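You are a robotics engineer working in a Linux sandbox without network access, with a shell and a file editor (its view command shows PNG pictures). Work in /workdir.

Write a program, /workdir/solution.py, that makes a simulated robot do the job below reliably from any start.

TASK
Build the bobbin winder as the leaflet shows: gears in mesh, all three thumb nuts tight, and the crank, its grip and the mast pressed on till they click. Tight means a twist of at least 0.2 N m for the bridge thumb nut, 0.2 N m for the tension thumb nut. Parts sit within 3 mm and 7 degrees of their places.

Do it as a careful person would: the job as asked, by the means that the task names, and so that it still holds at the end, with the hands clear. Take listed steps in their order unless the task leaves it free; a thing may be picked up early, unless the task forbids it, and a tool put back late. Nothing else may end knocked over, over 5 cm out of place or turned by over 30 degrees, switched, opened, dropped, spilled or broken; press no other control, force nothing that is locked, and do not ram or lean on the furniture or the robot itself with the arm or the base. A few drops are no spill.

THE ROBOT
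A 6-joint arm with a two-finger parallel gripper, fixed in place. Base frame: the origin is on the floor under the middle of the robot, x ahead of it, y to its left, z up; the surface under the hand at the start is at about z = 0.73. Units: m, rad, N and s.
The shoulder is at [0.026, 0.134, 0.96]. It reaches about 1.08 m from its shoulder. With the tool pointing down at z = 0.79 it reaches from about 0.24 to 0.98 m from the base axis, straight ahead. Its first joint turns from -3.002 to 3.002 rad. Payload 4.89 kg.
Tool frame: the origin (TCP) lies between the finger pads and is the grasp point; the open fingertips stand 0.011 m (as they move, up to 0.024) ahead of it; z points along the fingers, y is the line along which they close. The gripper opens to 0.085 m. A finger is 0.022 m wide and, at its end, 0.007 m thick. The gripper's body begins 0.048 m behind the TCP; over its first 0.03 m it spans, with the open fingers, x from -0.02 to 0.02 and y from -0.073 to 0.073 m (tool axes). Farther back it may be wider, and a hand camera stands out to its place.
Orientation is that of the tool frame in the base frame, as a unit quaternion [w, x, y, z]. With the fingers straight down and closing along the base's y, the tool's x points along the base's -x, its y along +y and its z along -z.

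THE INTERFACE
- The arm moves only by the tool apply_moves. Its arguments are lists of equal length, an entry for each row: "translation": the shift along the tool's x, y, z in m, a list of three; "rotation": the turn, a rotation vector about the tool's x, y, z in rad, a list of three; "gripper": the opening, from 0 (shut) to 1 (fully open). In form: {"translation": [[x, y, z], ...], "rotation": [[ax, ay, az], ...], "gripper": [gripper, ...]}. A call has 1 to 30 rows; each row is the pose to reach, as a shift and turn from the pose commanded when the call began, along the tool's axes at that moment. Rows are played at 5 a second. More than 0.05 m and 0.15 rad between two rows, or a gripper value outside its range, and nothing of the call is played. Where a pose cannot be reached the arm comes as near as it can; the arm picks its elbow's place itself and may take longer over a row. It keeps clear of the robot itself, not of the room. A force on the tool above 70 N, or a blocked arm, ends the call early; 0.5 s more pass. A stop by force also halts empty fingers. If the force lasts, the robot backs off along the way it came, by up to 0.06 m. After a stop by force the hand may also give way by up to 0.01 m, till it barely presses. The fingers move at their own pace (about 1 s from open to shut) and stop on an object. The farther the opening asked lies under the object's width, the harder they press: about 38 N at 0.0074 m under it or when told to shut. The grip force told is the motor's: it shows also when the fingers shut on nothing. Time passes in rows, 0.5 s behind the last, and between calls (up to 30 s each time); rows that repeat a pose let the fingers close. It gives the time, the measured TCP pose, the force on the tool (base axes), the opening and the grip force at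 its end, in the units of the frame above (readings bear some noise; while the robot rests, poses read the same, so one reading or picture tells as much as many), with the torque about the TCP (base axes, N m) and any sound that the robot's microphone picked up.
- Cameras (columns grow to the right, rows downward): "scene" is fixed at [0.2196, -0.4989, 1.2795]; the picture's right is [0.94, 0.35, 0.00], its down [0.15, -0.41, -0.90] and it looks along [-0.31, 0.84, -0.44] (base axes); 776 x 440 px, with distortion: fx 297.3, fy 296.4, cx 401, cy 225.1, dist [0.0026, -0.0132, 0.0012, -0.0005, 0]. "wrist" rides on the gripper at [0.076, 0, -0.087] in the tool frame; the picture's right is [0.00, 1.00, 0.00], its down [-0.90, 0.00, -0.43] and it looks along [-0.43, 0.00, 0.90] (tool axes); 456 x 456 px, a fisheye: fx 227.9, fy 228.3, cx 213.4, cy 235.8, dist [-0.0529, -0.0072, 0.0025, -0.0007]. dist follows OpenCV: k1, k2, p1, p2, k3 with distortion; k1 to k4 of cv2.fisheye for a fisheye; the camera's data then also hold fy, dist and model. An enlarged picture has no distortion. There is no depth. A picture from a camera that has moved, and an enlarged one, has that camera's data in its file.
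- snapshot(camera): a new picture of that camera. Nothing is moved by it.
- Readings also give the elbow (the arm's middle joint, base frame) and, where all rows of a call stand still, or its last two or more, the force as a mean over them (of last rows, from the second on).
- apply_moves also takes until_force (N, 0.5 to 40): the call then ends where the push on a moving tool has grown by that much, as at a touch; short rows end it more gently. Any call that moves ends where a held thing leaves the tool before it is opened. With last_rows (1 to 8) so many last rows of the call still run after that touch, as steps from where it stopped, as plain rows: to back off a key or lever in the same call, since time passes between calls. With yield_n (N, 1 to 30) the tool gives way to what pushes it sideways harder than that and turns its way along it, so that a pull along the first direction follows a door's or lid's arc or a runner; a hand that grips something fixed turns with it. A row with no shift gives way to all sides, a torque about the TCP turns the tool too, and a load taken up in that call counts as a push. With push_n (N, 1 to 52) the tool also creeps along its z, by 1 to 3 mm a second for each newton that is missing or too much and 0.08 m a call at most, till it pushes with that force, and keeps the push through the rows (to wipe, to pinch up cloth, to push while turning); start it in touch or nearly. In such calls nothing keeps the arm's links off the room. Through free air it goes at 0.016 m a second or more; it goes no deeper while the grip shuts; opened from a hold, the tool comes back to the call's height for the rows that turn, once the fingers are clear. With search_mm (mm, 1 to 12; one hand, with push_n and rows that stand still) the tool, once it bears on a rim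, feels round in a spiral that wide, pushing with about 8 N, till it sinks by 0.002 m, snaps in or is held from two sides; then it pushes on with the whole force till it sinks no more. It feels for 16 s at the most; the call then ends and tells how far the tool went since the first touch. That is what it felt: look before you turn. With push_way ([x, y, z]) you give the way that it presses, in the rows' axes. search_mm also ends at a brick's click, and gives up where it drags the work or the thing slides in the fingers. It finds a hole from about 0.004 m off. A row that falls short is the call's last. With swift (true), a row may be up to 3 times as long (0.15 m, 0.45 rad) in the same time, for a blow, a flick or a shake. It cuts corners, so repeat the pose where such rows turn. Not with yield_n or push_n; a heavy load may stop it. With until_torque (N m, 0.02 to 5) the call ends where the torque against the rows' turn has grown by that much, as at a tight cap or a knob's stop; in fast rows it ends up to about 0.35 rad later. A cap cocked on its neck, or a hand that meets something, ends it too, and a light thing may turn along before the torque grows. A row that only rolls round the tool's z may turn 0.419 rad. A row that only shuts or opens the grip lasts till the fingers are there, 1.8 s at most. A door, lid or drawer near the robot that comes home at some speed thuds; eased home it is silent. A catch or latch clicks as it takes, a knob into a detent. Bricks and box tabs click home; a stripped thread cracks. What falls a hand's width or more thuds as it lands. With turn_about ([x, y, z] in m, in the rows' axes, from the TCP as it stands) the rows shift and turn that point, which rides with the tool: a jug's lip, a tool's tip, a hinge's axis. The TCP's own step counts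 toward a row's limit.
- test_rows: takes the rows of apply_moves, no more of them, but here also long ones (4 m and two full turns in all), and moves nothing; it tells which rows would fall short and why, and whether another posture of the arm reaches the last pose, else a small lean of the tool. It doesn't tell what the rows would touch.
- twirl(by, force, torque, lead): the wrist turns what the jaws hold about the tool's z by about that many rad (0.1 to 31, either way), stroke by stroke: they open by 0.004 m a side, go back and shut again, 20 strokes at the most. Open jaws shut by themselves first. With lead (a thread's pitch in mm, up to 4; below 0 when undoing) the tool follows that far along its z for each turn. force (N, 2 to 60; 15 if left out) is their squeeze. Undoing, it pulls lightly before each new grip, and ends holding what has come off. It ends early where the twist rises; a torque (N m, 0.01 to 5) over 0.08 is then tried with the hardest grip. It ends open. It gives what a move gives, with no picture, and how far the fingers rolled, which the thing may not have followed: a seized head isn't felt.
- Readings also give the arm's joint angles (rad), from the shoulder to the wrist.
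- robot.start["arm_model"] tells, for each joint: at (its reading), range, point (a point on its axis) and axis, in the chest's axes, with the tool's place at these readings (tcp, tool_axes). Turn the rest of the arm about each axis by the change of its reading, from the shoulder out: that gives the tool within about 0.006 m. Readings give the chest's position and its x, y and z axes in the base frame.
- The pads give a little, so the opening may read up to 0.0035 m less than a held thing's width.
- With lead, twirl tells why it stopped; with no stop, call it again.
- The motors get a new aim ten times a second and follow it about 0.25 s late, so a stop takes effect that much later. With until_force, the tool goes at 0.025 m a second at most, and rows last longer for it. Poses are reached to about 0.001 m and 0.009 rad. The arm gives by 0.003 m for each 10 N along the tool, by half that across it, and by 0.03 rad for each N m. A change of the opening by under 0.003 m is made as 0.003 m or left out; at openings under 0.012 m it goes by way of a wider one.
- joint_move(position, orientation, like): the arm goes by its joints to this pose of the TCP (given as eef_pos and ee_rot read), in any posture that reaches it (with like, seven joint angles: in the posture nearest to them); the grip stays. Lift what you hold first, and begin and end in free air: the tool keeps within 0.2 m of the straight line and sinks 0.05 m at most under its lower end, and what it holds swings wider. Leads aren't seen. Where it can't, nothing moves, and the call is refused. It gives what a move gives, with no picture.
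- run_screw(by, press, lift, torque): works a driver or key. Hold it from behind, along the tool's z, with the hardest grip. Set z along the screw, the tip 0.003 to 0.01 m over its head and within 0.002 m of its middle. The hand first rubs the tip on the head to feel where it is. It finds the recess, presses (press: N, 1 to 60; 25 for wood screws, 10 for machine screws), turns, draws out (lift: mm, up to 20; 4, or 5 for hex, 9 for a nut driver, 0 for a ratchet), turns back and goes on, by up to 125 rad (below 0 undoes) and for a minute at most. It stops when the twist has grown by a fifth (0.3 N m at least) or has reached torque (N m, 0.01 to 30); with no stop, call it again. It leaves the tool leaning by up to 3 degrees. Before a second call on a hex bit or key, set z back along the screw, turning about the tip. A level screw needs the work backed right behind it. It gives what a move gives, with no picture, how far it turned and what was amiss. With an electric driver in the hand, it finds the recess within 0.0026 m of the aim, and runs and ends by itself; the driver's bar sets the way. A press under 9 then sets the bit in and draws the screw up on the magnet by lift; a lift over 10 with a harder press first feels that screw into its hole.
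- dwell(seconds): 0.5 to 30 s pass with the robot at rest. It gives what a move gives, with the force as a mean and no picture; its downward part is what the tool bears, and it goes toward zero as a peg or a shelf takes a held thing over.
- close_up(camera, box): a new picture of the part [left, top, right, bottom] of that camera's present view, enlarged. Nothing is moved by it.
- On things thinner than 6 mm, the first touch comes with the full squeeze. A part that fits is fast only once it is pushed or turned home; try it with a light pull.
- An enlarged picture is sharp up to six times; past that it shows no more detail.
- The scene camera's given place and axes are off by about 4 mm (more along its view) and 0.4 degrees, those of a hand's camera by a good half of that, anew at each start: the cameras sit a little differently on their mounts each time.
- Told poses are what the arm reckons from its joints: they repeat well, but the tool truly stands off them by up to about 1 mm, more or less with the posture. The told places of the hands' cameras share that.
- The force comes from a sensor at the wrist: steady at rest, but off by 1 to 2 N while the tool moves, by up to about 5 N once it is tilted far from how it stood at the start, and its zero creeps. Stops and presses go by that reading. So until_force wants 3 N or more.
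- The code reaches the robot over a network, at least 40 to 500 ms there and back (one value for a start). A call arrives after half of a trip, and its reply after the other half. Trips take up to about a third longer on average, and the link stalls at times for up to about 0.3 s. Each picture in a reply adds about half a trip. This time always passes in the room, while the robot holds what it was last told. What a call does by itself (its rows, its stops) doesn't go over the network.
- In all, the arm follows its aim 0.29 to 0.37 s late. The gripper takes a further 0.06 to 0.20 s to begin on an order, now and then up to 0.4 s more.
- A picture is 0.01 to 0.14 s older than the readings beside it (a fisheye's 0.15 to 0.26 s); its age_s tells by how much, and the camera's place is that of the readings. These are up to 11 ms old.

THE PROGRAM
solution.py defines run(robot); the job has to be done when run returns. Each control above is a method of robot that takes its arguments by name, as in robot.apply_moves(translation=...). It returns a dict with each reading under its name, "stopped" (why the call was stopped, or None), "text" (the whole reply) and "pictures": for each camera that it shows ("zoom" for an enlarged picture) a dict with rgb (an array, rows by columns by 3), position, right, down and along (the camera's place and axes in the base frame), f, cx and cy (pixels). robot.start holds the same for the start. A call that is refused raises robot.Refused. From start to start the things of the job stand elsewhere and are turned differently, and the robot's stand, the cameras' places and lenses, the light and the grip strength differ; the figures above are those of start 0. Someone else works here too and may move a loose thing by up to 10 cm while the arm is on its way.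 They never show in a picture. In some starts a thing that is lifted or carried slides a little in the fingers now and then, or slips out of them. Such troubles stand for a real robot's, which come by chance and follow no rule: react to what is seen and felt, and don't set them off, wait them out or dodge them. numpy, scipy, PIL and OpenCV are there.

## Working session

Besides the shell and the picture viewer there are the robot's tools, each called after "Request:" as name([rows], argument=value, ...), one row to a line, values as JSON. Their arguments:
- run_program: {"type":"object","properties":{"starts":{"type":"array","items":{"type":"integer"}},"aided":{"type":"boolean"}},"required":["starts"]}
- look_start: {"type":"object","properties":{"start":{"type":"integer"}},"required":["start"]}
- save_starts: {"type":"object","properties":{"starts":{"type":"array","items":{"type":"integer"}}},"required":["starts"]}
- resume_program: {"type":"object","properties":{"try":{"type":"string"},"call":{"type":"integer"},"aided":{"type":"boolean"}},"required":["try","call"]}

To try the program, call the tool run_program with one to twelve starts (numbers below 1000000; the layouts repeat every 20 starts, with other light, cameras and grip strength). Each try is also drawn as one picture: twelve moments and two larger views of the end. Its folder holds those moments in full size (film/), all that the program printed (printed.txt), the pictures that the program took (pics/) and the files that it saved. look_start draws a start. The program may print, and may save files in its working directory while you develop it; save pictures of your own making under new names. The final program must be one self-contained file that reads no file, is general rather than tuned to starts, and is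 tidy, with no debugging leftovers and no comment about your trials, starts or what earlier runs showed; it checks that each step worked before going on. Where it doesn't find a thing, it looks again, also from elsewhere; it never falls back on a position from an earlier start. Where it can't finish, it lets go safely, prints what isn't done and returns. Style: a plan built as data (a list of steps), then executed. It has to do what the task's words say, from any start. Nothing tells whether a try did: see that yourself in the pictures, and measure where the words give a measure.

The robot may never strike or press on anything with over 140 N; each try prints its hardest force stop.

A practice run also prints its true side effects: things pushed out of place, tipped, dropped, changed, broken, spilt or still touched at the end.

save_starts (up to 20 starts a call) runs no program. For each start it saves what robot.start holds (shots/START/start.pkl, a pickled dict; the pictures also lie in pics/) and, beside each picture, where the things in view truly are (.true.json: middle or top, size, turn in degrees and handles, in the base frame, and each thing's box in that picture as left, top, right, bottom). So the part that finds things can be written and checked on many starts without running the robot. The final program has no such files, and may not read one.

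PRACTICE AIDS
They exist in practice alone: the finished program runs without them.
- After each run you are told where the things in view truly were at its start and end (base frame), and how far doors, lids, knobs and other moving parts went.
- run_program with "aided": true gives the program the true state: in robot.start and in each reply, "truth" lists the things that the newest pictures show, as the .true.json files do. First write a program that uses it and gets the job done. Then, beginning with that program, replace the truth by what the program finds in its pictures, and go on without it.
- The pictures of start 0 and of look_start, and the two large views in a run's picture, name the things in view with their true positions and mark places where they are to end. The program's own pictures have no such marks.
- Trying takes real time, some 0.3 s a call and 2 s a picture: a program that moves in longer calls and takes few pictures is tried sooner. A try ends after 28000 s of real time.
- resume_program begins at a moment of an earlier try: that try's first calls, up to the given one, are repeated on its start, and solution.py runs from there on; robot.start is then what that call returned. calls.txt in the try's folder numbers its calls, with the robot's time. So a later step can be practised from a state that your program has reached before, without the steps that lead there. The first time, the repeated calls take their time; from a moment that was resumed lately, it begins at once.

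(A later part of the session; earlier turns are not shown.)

View /workdir/tmp/a.png

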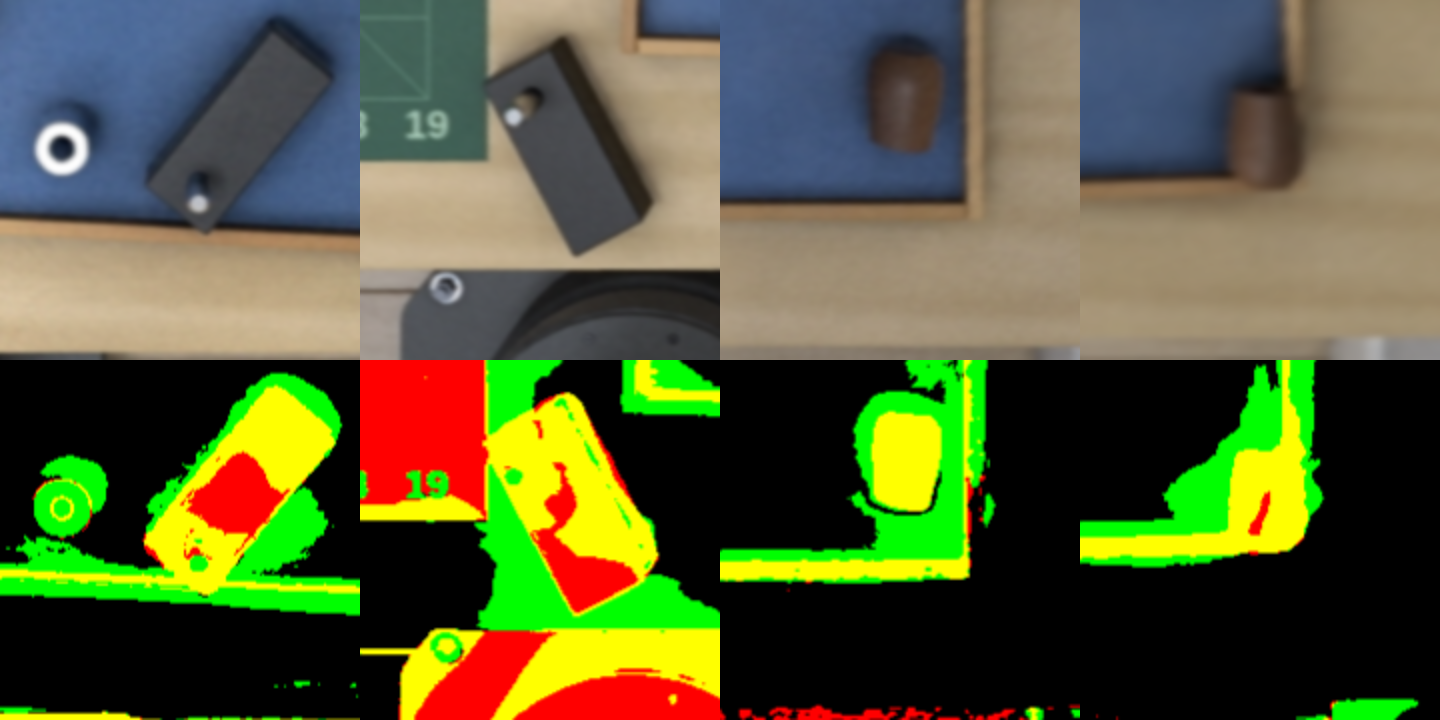

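```bash
cd /workdir && ls -la . dev tmp | head -120 && wc -l dev/*
```

```text
.:
total 56
drwxr-xr-x  8 agent agent  4096 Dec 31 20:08 .
drwxr-xr-x 22 root  root   4096 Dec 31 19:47 ..
drwxr-xr-x  2 agent agent  4096 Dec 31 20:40 dev
drwxr-xr-x  2 agent agent  4096 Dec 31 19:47 pics
drwxr-xr-x 33 agent agent  4096 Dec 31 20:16 runs
drwxr-xr-x 22 agent agent  4096 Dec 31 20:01 shots
-rw-r--r--  1 agent agent 19263 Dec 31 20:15 solution.py
drwxr-xr-x  3 agent agent  4096 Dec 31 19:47 start0
drwxr-xr-x  2 agent agent  4096 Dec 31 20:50 tmp

dev:
total 88
drwxr-xr-x 2 agent agent  4096 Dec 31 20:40 .
drwxr-xr-x 8 agent agent  4096 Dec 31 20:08 ..
-rw-r--r-- 1 agent agent  4874 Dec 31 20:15 arm.py
-rw-r--r-- 1 agent agent  6737 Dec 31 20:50 bench.py
-rwxr-xr-x 1 agent agent    55 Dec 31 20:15 build.sh
-rw-r--r-- 1 agent agent  1565 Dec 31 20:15 exp1.py
-rw-r--r-- 1 agent agent   921 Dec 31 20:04 explib.py
-rw-r--r-- 1 agent agent  7002 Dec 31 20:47 find.py
-rw-r--r-- 1 agent agent  1810 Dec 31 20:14 measure.py
-rw-r--r-- 1 agent agent  1553 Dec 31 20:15 mock.py
-rw-r--r-- 1 agent agent   389 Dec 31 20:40 mont.py
-rw-r--r-- 1 agent agent  7224 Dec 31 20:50 parts.py
-rw-r--r-- 1 agent agent  1295 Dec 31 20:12 stitch.py
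-rw-r--r-- 1 agent agent 18753 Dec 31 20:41 vision.py

tmp:
total 60744
drwxr-xr-x 2 agent agent     4096 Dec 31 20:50 .
drwxr-xr-x 8 agent agent     4096 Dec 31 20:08 ..
-rw-r--r-- 1 agent agent   455020 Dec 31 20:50 a.png
-rw-r--r-- 1 agent agent  2152961 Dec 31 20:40 b.png
-rw-r--r-- 1 agent agent     3904 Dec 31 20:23 ba.py
-rw-r--r-- 1 agent agent  1889722 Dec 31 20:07 c.png
-rw-r--r-- 1 agent agent      261 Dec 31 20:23 cal_011_start0.pkl
-rw-r--r-- 1 agent agent      261 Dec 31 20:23 cal_011_start9.pkl
-rw-r--r-- 1 agent agent     1941 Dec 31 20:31 col.py
-rw-r--r-- 1 agent agent  1951146 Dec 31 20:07 d.png
-rw-r--r-- 1 agent agent     3299 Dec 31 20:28 dims.py
-rw-r--r-- 1 agent agent  1532311 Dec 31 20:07 e.png
-rw-r--r-- 1 agent agent     2139 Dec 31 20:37 edg.py
-rw-r--r-- 1 agent agent     2775 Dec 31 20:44 fd.py
-rw-r--r-- 1 agent agent      719 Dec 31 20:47 fd2.py
-rw-r--r-- 1 agent agent      635 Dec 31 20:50 fd3.py
-rw-r--r-- 1 agent agent   598597 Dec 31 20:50 fd_0_0.png
-rw-r--r-- 1 agent agent   595695 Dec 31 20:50 fd_0_1.png
-rw-r--r-- 1 agent agent   543030 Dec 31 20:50 fd_10_0.png
-rw-r--r-- 1 agent agent   579310 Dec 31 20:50 fd_10_1.png
-rw-r--r-- 1 agent agent   601461 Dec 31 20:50 fd_11_0.png
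-rw-r--r-- 1 agent agent   644329 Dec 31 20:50 fd_11_1.png
-rw-r--r-- 1 agent agent   538949 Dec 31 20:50 fd_12_0.png
-rw-r--r-- 1 agent agent   554179 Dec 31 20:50 fd_12_1.png
-rw-r--r-- 1 agent agent   621136 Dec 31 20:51 fd_13_0.png
-rw-r--r-- 1 agent agent   648258 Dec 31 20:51 fd_13_1.png
-rw-r--r-- 1 agent agent   535418 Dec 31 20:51 fd_14_0.png
-rw-r--r-- 1 agent agent   570970 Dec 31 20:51 fd_14_1.png
-rw-r--r-- 1 agent agent   600244 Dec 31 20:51 fd_15_0.png
-rw-r--r-- 1 agent agent   625008 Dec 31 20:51 fd_15_1.png
-rw-r--r-- 1 agent agent   598759 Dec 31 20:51 fd_16_0.png
-rw-r--r-- 1 agent agent   621377 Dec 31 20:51 fd_16_1.png
-rw-r--r-- 1 agent agent   505129 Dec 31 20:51 fd_17_0.png
-rw-r--r-- 1 agent agent   545668 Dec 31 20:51 fd_17_1.png
-rw-r--r-- 1 agent agent   629142 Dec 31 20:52 fd_18_0.png
-rw-r--r-- 1 agent agent   662079 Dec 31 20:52 fd_18_1.png
-rw-r--r-- 1 agent agent   690457 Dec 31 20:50 fd_1_0.png
-rw-r--r-- 1 agent agent   702684 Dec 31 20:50 fd_1_1.png
-rw-r--r-- 1 agent agent   556005 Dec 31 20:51 fd_2_0.png
-rw-r--r-- 1 agent agent   601152 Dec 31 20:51 fd_2_1.png
-rw-r--r-- 1 agent agent   556859 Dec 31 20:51 fd_3_0.png
-rw-r--r-- 1 agent agent   579549 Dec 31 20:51 fd_3_1.png
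-rw-r--r-- 1 agent agent   574125 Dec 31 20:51 fd_4_0.png
-rw-r--r-- 1 agent agent   607196 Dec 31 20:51 fd_4_1.png
-rw-r--r-- 1 agent agent   548005 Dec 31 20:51 fd_5_0.png
-rw-r--r-- 1 agent agent   568358 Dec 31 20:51 fd_5_1.png
-rw-r--r-- 1 agent agent   552895 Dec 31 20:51 fd_6_0.png
-rw-r--r-- 1 agent agent   592093 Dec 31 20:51 fd_6_1.png
-rw-r--r-- 1 agent agent   586634 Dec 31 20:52 fd_7_0.png
-rw-r--r-- 1 agent agent   604386 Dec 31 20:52 fd_7_1.png
-rw-r--r-- 1 agent agent   645165 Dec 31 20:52 fd_8_0.png
-rw-r--r-- 1 agent agent   650151 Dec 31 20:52 fd_8_1.png
-rw-r--r-- 1 agent agent   523663 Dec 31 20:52 fd_9_0.png
-rw-r--r-- 1 agent agent   559671 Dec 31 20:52 fd_9_1.png
-rw-r--r-- 1 agent agent 11237819 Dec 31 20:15 log.pkl
-rw-r--r-- 1 agent agent      437 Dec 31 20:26 m.py
-rw-r--r-- 1 agent agent      689 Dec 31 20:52 o1
-rw-r--r-- 1 agent agent      625 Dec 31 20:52 o2
-rw-r--r-- 1 agent agent     1615 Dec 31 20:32 ov.py
-rw-r--r-- 1 agent agent   246191 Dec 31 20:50 ov_0.png
-rw-r--r-- 1 agent agent   263667 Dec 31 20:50 ov_1.png
-rw-r--r-- 1 agent agent   223883 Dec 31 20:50 ov_10.png
-rw-r--r-- 1 agent agent   252510 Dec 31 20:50 ov_11.png
-rw-r--r-- 1 agent agent   235001 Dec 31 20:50 ov_12.png
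-rw-r--r-- 1 agent agent   248596 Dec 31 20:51 ov_13.png
-rw-r--r-- 1 agent agent   227102 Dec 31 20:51 ov_14.png
-rw-r--r-- 1 agent agent   245601 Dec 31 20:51 ov_15.png
-rw-r--r-- 1 agent agent   241857 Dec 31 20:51 ov_16.png
-rw-r--r-- 1 agent agent   225629 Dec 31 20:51 ov_17.png
-rw-r--r-- 1 agent agent   252559 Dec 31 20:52 ov_18.png
-rw-r--r-- 1 agent agent   246117 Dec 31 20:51 ov_2.png
-rw-r--r-- 1 agent agent   236682 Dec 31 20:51 ov_3.png
-rw-r--r-- 1 agent agent   236644 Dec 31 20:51 ov_4.png
-rw-r--r-- 1 agent agent   228774 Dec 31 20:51 ov_5.png
-rw-r--r-- 1 agent agent   238481 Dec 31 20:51 ov_6.png
-rw-r--r-- 1 agent agent   242385 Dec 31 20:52 ov_7.png
-rw-r--r-- 1 agent agent   248068 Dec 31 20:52 ov_8.png
-rw-r--r-- 1 agent agent   224377 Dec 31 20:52 ov_9.png
-rw-r--r-- 1 agent agent     1284 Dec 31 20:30 rect.py
-rw-r--r-- 1 agent agent      501 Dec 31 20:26 s.py
-rw-r--r-- 1 agent agent  4991017 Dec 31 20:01 scenes0.png
-rw-r--r-- 1 agent agent  4620701 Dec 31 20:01 scenes1.png
-rw-r--r-- 1 agent agent      349 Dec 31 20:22 show.py
-rw-r--r-- 1 agent agent     1936 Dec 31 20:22 tri.py
-rw-r--r-- 1 agent agent      973 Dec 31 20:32 wb.py
-rw-r--r-- 1 agent agent  6070762 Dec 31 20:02 wrists.png
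  106 dev/arm.py
  128 dev/bench.py
    2 dev/build.sh
   31 dev/exp1.py
   22 dev/explib.py
  135 dev/find.py
   32 dev/measure.py
   25 dev/mock.py
    6 dev/mont.py
  126 dev/parts.py
   25 dev/stitch.py
  421 dev/vision.py
 1059 total
```

```bash
cd /workdir && cat dev/vision.py
```

```text
from dataclasses import dataclass
from functools import cached_property

import cv2
import numpy as np
from scipy.spatial.transform import Rotation

MM = 0.001
EX, EY, EZ = np.eye(3)


# ----------------------------------------------------------------------------- geometry

def unit(v):
    v = np.asarray(v, float)
    return v / np.maximum(np.linalg.norm(v, axis=-1, keepdims=True), 1e-12)


def turn(vector):
    return Rotation.from_rotvec(vector).as_matrix()


def turn_vector(matrix):
    return Rotation.from_matrix(matrix).as_rotvec()


def wrap(angle, period=2 * np.pi):
    return (angle + period / 2) % period - period / 2


def heading(angle):
    return np.array([np.cos(angle), np.sin(angle), 0.0])


def bearing(v):
    return float(np.arctan2(v[1], v[0]))


def swing(a, b):
    """The smallest turn that takes direction a to direction b."""
    axis = np.cross(a, b)
    return turn(unit(axis) * np.arctan2(np.linalg.norm(axis), np.dot(a, b)))


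class Pose:
    """A rigid frame: origin p and axes R (columns)."""

    def __init__(self, p=(0, 0, 0), R=None):
        self.p = np.array(p, float)
        self.R = np.eye(3) if R is None else np.array(R, float)

    def __matmul__(self, other):
        return Pose(self.p + self.R @ other.p, self.R @ other.R)

    def inverse(self):
        return Pose(-self.R.T @ self.p, self.R.T)

    def at(self, points):
        return np.asarray(points, float) @ self.R.T + self.p

    def local(self, points):
        return (np.asarray(points, float) - self.p) @ self.R

    def shifted(self, by):
        return Pose(self.p + by, self.R)

    @property
    def axis(self):
        return self.R[:, 2]

    @property
    def yaw(self):
        return bearing(self.R[:, 0])

    @property
    def tilt(self):
        return float(np.arccos(np.clip(self.R[2, 2], -1, 1)))


def upright(p, yaw=0.0):
    return Pose(p, turn(EZ * yaw))


# ----------------------------------------------------------------------------- pictures

EDGE_CONTRAST = 3.0     # grey levels per pixel at which an edge counts half


def told_pose(picture):
    axes = np.column_stack([picture['right'], picture['down'], picture['along']])
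    return Pose(picture['position'], Rotation.from_matrix(axes).as_matrix())


def to_pixels(lens, points):
    """Pixels of points given in the camera's frame."""
    x, y, z = points[..., 0], points[..., 1], points[..., 2]
    if lens.get('model') == 'fisheye':
        r = np.maximum(np.hypot(x, y), 1e-9)
        a = np.arctan2(r, z)
        k = lens['dist']
        scale = a * (1 + a ** 2 * (k[0] + a ** 2 * (k[1] + a ** 2 * (k[2] + a ** 2 * k[3])))) / r
        scale = np.where(a < 1.3, scale, 1e3)
    else:
        scale = 1 / np.maximum(z, 1e-6)
    return np.stack([lens['cx'] + lens['f'] * x * scale,
                     lens['cy'] + lens.get('fy', lens['f']) * y * scale], -1)


class View:
    """A picture and the place of its camera."""

    def __init__(self, picture, pose, balance=(1, 1, 1)):
        self.lens = {k: v for k, v in picture.items() if k != 'rgb'}
        self.pose = pose
        glare = np.clip((picture['rgb'].min(2, keepdims=True) - 225.0) / 25, 0, 1)
        image = np.minimum(picture['rgb'] * (glare + (1 - glare) * np.array(balance)), 255)
        self.image = cv2.GaussianBlur(image.astype(np.float32), (0, 0), 0.8)
        self.size = np.array(self.image.shape[1::-1])

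    def pixels(self, points):
        return to_pixels(self.lens, self.pose.local(points))

    def margin(self, pixels):
        return np.minimum(pixels, self.size - 1 - pixels).min(-1)

    def sample(self, pixels):
        flat = pixels.reshape(-1, pixels.shape[-2], 2).astype(np.float32)
        out = cv2.remap(self.image, flat, None, cv2.INTER_LINEAR, borderMode=cv2.BORDER_REPLICATE)
        return out.reshape(pixels.shape[:-1] + (3,))

    def colours(self, points):
        return self.sample(self.pixels(points))

    @cached_property
    def grains(self):
        return {}

    def grain(self, pixels):
        """The edges' directions, as doubled angles, at a coarseness of so many pixels."""
        pixels = max(1, round(pixels))
        if pixels not in self.grains:
            image = cv2.GaussianBlur(self.image, (0, 0), 0.6 * pixels)
            gx, gy = (cv2.Sobel(image, -1, *way) * (pixels / 8) for way in ((1, 0), (0, 1)))
            xx, yy, xy = (gx * gx).mean(2), (gy * gy).mean(2), (gx * gy).mean(2)
            self.grains[pixels] = np.dstack([xx - yy, 2 * xy]) / (xx + yy + (1.5 * EDGE_CONTRAST) ** 2)[..., None]
        return self.grains[pixels]


class TopView(View):
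    """Pictures from one camera place, joined as a camera looking straight down would see them."""

    def __init__(self, views, centre, half, step, yaw=0.0):
        count = int(2 * half / step)
        self.pose = Pose(views[0].pose.p, turn(EZ * yaw) @ np.diag([1.0, -1.0, -1.0]))
        x, y, depth = self.pose.local(centre)
        self.lens = dict(f=depth / step, cx=count / 2 - x / step, cy=count / 2 - y / step)
        self.size = np.array([count, count])
        ground = self.place(np.dstack(np.meshgrid(np.arange(count), np.arange(count))), centre[2])
        total, weights = 0, 0
        for view in views:
            pixels = view.pixels(ground)
            weight = (np.clip(view.margin(pixels), 0, 25) + 1e-4)[..., None]
            total, weights = total + weight * view.sample(pixels), weights + weight
        self.image = (total / weights).astype(np.float32)
        self.covered = weights[..., 0] > 0.5
        self.step = step

    def margin(self, pixels):
        columns, rows = np.moveaxis(np.clip(pixels, 0, self.size - 1).astype(int), -1, 0)
        return np.where(self.covered[rows, columns], super().margin(pixels), -1)

    def standing_out(self, window):
        """The pixels that differ from the median colour of a window (m) round them."""
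        shrink = window / 31 / self.step
        small = cv2.resize(self.image, None, fx=1 / shrink, fy=1 / shrink, interpolation=cv2.INTER_AREA)
        usual = cv2.resize(cv2.medianBlur(small.astype(np.uint8), 31), tuple(self.size)).astype(np.float32)
        change = np.log(self.image + 20) - np.log(usual + 20)
        return self.covered & ((np.abs(change.mean(2)) > 0.17) | (change.std(2) > 0.065))

    def place(self, pixels, z):
        """The points at height z that these pixels show."""
        depth = self.pose.p[2] - z
        flat = (np.asarray(pixels) - (self.lens['cx'], self.lens['cy'])) * depth / self.lens['f']
        return self.pose.at(np.concatenate([flat, np.full(flat.shape[:-1] + (1,), depth)], -1))


@dataclass(frozen=True)
class Colour:
    """Ranges of hue (degrees), saturation and brightness (0 to 1)."""
    hue: tuple = (0, 360)
    saturation: tuple = (0, 1)
    brightness: tuple = (0, 1)

    def mask(self, rgb):
        hsv = cv2.cvtColor(np.atleast_2d(rgb).reshape(-1, 1, 3).astype(np.float32) / 255, cv2.COLOR_RGB2HSV)
        hue, saturation, brightness = hsv.reshape(-1, 3).T
        inside = (((hue - self.hue[0]) % 360 <= self.hue[1] - self.hue[0])
                  & (saturation >= self.saturation[0]) & (saturation <= self.saturation[1])
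                  & (brightness >= self.brightness[0]) & (brightness <= self.brightness[1] + 1e-3))
        return inside.reshape(rgb.shape[:-1])


class Either:
    """Any of several colours."""

    def __init__(self, *colours):
        self.colours = colours

    def mask(self, rgb):
        return np.any([colour.mask(rgb) for colour in self.colours], 0)


# ----------------------------------------------------------------------------- shapes

def circle(radius, z, centre=(0, 0), count=None):
    """Points and tangents of a level circle; sizes in mm, result in m."""
    count = count or int(np.clip(radius * 6, 24, 90))
    a = np.arange(count) * 2 * np.pi / count
    points = np.c_[centre[0] + radius * np.cos(a), centre[1] + radius * np.sin(a), np.full(count, z)]
    return points * MM, np.c_[-np.sin(a), np.cos(a), 0 * a]


def segment(a, b, step=1.5):
    a, b = np.array(a, float), np.array(b, float)
    count = max(1, int(np.linalg.norm(b - a) / step))
    s = (np.arange(count) + 0.5) / count
    return (a + np.outer(s, b - a)) * MM, np.tile(unit(b - a), (count, 1))


def rectangle(x0, x1, half_width, z, step=1.5):
    corners = [(x0, -half_width, z), (x1, -half_width, z), (x1, half_width, z), (x0, half_width, z)]
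    return [segment(corners[i], corners[(i + 1) % 4], step) for i in range(4)]


def teeth(count, z):
    """The outline of a module 2 gear with a tooth along x."""
    flank = [(count - 2.6, 1.4), (count - 0.3, 1.25), (count + 1.8, 0.55)]
    tooth = [(r, -w) for r, w in flank] + flank[::-1]
    corners = [turn(EZ * 2 * np.pi * i / count) @ (r, w, z) for i in range(count) for r, w in tooth]
    return [segment(corners[i - 1], corners[i], 2.0) for i in range(len(corners))]


def turned(*profile, centre=(0, 0)):
    """The cones between the (radius, z) corners of a turned profile."""
    return [(*centre, *a, *b) for a, b in zip(profile, profile[1:]) if b[1] > a[1]]


class Shape:
    """The edges that a thing shows, and the solids that hide some of them (sizes in mm).

    edges: (points, tangents) pairs; cones: (x, y, r0, z0, r1, z1) whose outlines show and which
    hide what lies behind them; drums: the same without an outline; blocks: (low, high) corners.
    """

    def __init__(self, edges=(), cones=(), drums=(), blocks=()):
        self.points, self.tangents = (np.vstack([np.zeros((0, 3))] + [e[i] for e in edges]) for i in (0, 1))
        self.cones = np.array(cones, float).reshape(-1, 6) * MM
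        self.solids = np.vstack([self.cones, np.array(drums, float).reshape(-1, 6) * MM])
        self.blocks = np.array(blocks, float).reshape(-1, 2, 3) * MM

    def outline(self, eye):
        """The edge points, with tangents, that an eye at this place (shape's frame) sees."""
        points, tangents = [self.points], [self.tangents]
        for x, y, r0, z0, r1, z1 in self.cones:
            off = eye[:2] - (x, y)
            ratio = (r0 + (r1 - r0) * (eye[2] - z0) / (z1 - z0)) / max(np.hypot(*off), 1e-9)
            for side in (-1, 1) if abs(ratio) < 0.9 else ():
                way = heading(bearing(off) + side * np.arccos(ratio))
                line = segment((way * r0 + (x, y, z0)) / MM, (way * r1 + (x, y, z1)) / MM)
                points.append(line[0])
                tangents.append(line[1])
        points, tangents = np.vstack(points), np.vstack(tangents)
        seen = ~self.hides(points, eye)
        return points[seen], tangents[seen]

    def hides(self, points, eye, inset=0.25 * MM):
        """Whether the solids lie between these points and the eye."""
        rays = eye - points
        rays = np.where(np.abs(rays) < 1e-9, 1e-9, rays)
        hidden = np.zeros(len(points), bool)
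        for x, y, r0, z0, r1, z1 in self.solids:
            ends = np.sort((np.array([z0 + inset, z1 - inset]) - points[:, 2:]) / rays[:, 2:], 1).clip(0, 1)
            off = points[:, :2] - (x, y)
            near = -(off * rays[:, :2]).sum(1) / (rays[:, :2] ** 2).sum(1)
            for t in (ends[:, 0], ends[:, 1], np.clip(near, ends[:, 0], ends[:, 1])):
                radius = r0 + (r1 - r0) * (points[:, 2] + t * rays[:, 2] - z0) / (z1 - z0)
                inside = np.hypot(*(off + t[:, None] * rays[:, :2]).T) < radius - inset
                hidden |= inside & (ends[:, 1] > ends[:, 0])
        for low, high in self.blocks:
            a, b = (low + inset - points) / rays, (high - inset - points) / rays
            hidden |= np.minimum(a, b).max(1).clip(0, 1) < np.maximum(a, b).min(1).clip(0, 1)
        return hidden

    def distance(self, points):
        """How far these points are from the solids; below 0 inside."""
        gaps = [np.abs(points - (low + high) / 2) - (high - low) / 2 for low, high in self.blocks]
        for x, y, r0, z0, r1, z1 in self.solids:
            outside = np.hypot(points[:, 0] - x, points[:, 1] - y) - np.interp(points[:, 2], (z0, z1), (r0, r1))
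            gaps.append(np.c_[outside, np.abs(points[:, 2] - (z0 + z1) / 2) - (z1 - z0) / 2])
        return np.min([np.linalg.norm(g.clip(0), axis=1) + g.max(1).clip(None, 0) for g in gaps], 0)

    @cached_property
    def hull(self):
        """Points along the rims and edges of the solids."""
        lines = [circle(r, z, (x, y), int(np.clip(r * 1.5, 8, 40)))
                 for x, y, r0, z0, r1, z1 in self.solids / MM for r, z in ((r0, z0), (r1, z1))]
        for (x0, y0, z0), (x1, y1, z1) in self.blocks / MM:
            corners = [(x0, y0), (x1, y0), (x1, y1), (x0, y1)]
            lines += [segment((*corners[i - 1], z), (*corners[i], z), 4) for i in range(4) for z in (z0, z1)]
        return np.vstack([line[0] for line in lines])


# ----------------------------------------------------------------------------- fitting shapes to pictures

class Trace:
    """A shape's visible edge points in one view, with their normals in the picture."""

    def __init__(self, view, shape, pose, screens=()):
        local, tangents = shape.outline(pose.local(view.pose.p))
        world = pose.at(local)
        pixels = view.pixels(world)
        along = view.pixels(world + 0.1 * MM * tangents @ pose.R.T) - pixels
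        depth = view.pose.local(world)[:, 2]
        keep = (view.margin(pixels) > 3) & (np.linalg.norm(along, axis=1) > 0.03 * MM * view.lens['f'] / depth)
        for solid, where in screens:
            keep &= ~solid.hides(where.local(world), where.local(view.pose.p))
        self.view, self.local, self.pixels = view, local[keep], pixels[keep]
        self.along = unit(along[keep])
        self.normal = self.along[:, ::-1] * (1, -1)
        self.scale = view.lens['f'] / view.pose.local(pose.at(shape.points.mean(0)))[2]

    def match(self, reach):
        """Finds the picture's edge next to each point; gives its offset (m) and strength."""
        half = int(max(3, np.ceil(reach * self.scale))) + 2
        steps = np.arange(-half, half + 1.0)
        strip = self.pixels[:, None] + steps[None, :, None] * self.normal[:, None]
        before, here, after = (self.view.sample(strip + s * self.along[:, None]) for s in (-1.5, 0, 1.5))
        colours = (before + here + after) / 3
        askew = np.linalg.norm(after - before, axis=2)[:, 2:-2] / (3 * np.sqrt(3))
        slope = np.linalg.norm(colours[:, 2:] - colours[:, :-2], axis=2) / (2 * np.sqrt(3))
        left, mid, right = slope[:, :-2], slope[:, 1:-1], slope[:, 2:]
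        strength = ((mid >= left) & (mid > right)) * mid ** 2 / (mid ** 2 + (2 * askew) ** 2 + EDGE_CONTRAST ** 2)
        merit = strength * mid ** 0.3 * np.exp(-(steps[2:-2] / (half - 1)) ** 2)
        rows, best = np.arange(len(merit)), merit.argmax(1)
        left, mid, right = left[rows, best], mid[rows, best], right[rows, best]
        offset = steps[2:-2][best] + np.clip(0.5 * (right - left) / np.maximum(2 * mid - left - right, 1e-6), -1, 1)
        self.found = self.pixels + offset[:, None] * self.normal
        self.strength = strength[rows, best]
        return offset / self.scale, self.strength

    def linearise(self, pose):
        """Residuals (m), the points, and each residual's gradient by its point's place."""
        world = pose.at(self.local)
        pixels = self.view.pixels(world)
        residual = ((self.found - pixels) * self.normal).sum(1) / self.scale
        moved = self.view.pixels(world[:, None] + 1e-5 * np.eye(3)) - pixels[:, None]
        return residual, world, (moved * self.normal[:, None]).sum(2) / (1e-5 * self.scale)


def robust_weight(residual, width):
    return np.clip(1 - (residual / width) ** 2, 0, None) ** 2


def support(shape, pose, views, screens=(), within=0.3 * MM):
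    """The share of the shape's visible edges that the pictures bear out, with weight on its worst side."""
    shares = []
    for view in views:
        trace = Trace(view, shape, pose, screens)
        if len(trace.local) > 8:
            width = max(within, 0.9 / trace.scale)
            offset, strength = trace.match(2 * width)
            borne = strength * robust_weight(offset, 2 * width)
            outward = trace.normal * np.sign(((trace.pixels - trace.pixels.mean(0)) * trace.normal).sum(1))[:, None]
            sides = [outward @ heading(a)[:2] > 0.6 for a in np.arange(8) * np.pi / 4]
            worst = min([borne[side].mean() for side in sides if side.sum() > 3], default=0)
            shares.append((0.65 * borne.mean() + 0.35 * worst) * min(1, len(borne) / 25))
    return float(np.mean(shares)) if shares else 0.0


def slide_search(shape, pose, view, ways, span, screens=()):
    """Shifts a shape along the ways, within span, to where its edges best meet the picture's.

    Gives how well they meet there, and the pose.
    """
    trace = Trace(view, shape, pose, screens)
    if len(trace.local) < 10:
        return 0.0, pose
    step = max(0.35 * MM, 1 / trace.scale, span / 40)
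    ticks = np.arange(-span, span + step / 2, step)
    shifts = np.stack(np.meshgrid(*[ticks] * len(ways)), -1).reshape(-1, len(ways)) @ np.array(ways)
    every = max(1, len(trace.local) // 110)
    world, n = pose.at(trace.local[::every]), trace.normal[::every]
    pixels = view.pixels(world[None] + shifts[:, None]).astype(np.float32)
    seen = cv2.remap(view.grain(step * trace.scale), pixels, None, cv2.INTER_LINEAR)
    score = (seen[..., 0] * (n[:, 0] ** 2 - n[:, 1] ** 2) + seen[..., 1] * 2 * n[:, 0] * n[:, 1]).mean(1)
    return score.max(), pose.shifted(shifts[score.argmax()])


def refine(shape, pose, views, slack, screens=(), reaches=(1.5, 1.0, 0.6, 0.4)):
    """Fits a shape's pose to the pictures' edges.

    slack: how far the pose may be off, as three shifts (m) and three turns (rad) about the
    axes of the frame that the views are given in.
    """
    start, stiffness = pose, (0.3 * MM / np.maximum(slack, 1e-7)) ** 2
    for reach in reaches:
        traces = [t for t in (Trace(v, shape, pose, screens) for v in views) if len(t.local)]
        for trace in traces:
            trace.match(reach * MM)
        for _ in range(4):
            normal = np.diag(stiffness)
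            pull = -stiffness * np.r_[pose.p - start.p, turn_vector(pose.R @ start.R.T)]
            for trace in traces:
                residual, world, gradient = trace.linearise(pose)
                rows = np.c_[gradient, np.cross(world - pose.p, gradient)]
                weight = trace.strength * robust_weight(residual, max(reach * MM, 2 / trace.scale))
                normal += rows.T @ (rows * weight[:, None])
                pull += rows.T @ (weight * residual)
            step = np.linalg.solve(normal, pull)
            pose = Pose(pose.p + step[:3], turn(step[3:]) @ pose.R)
    return pose
```

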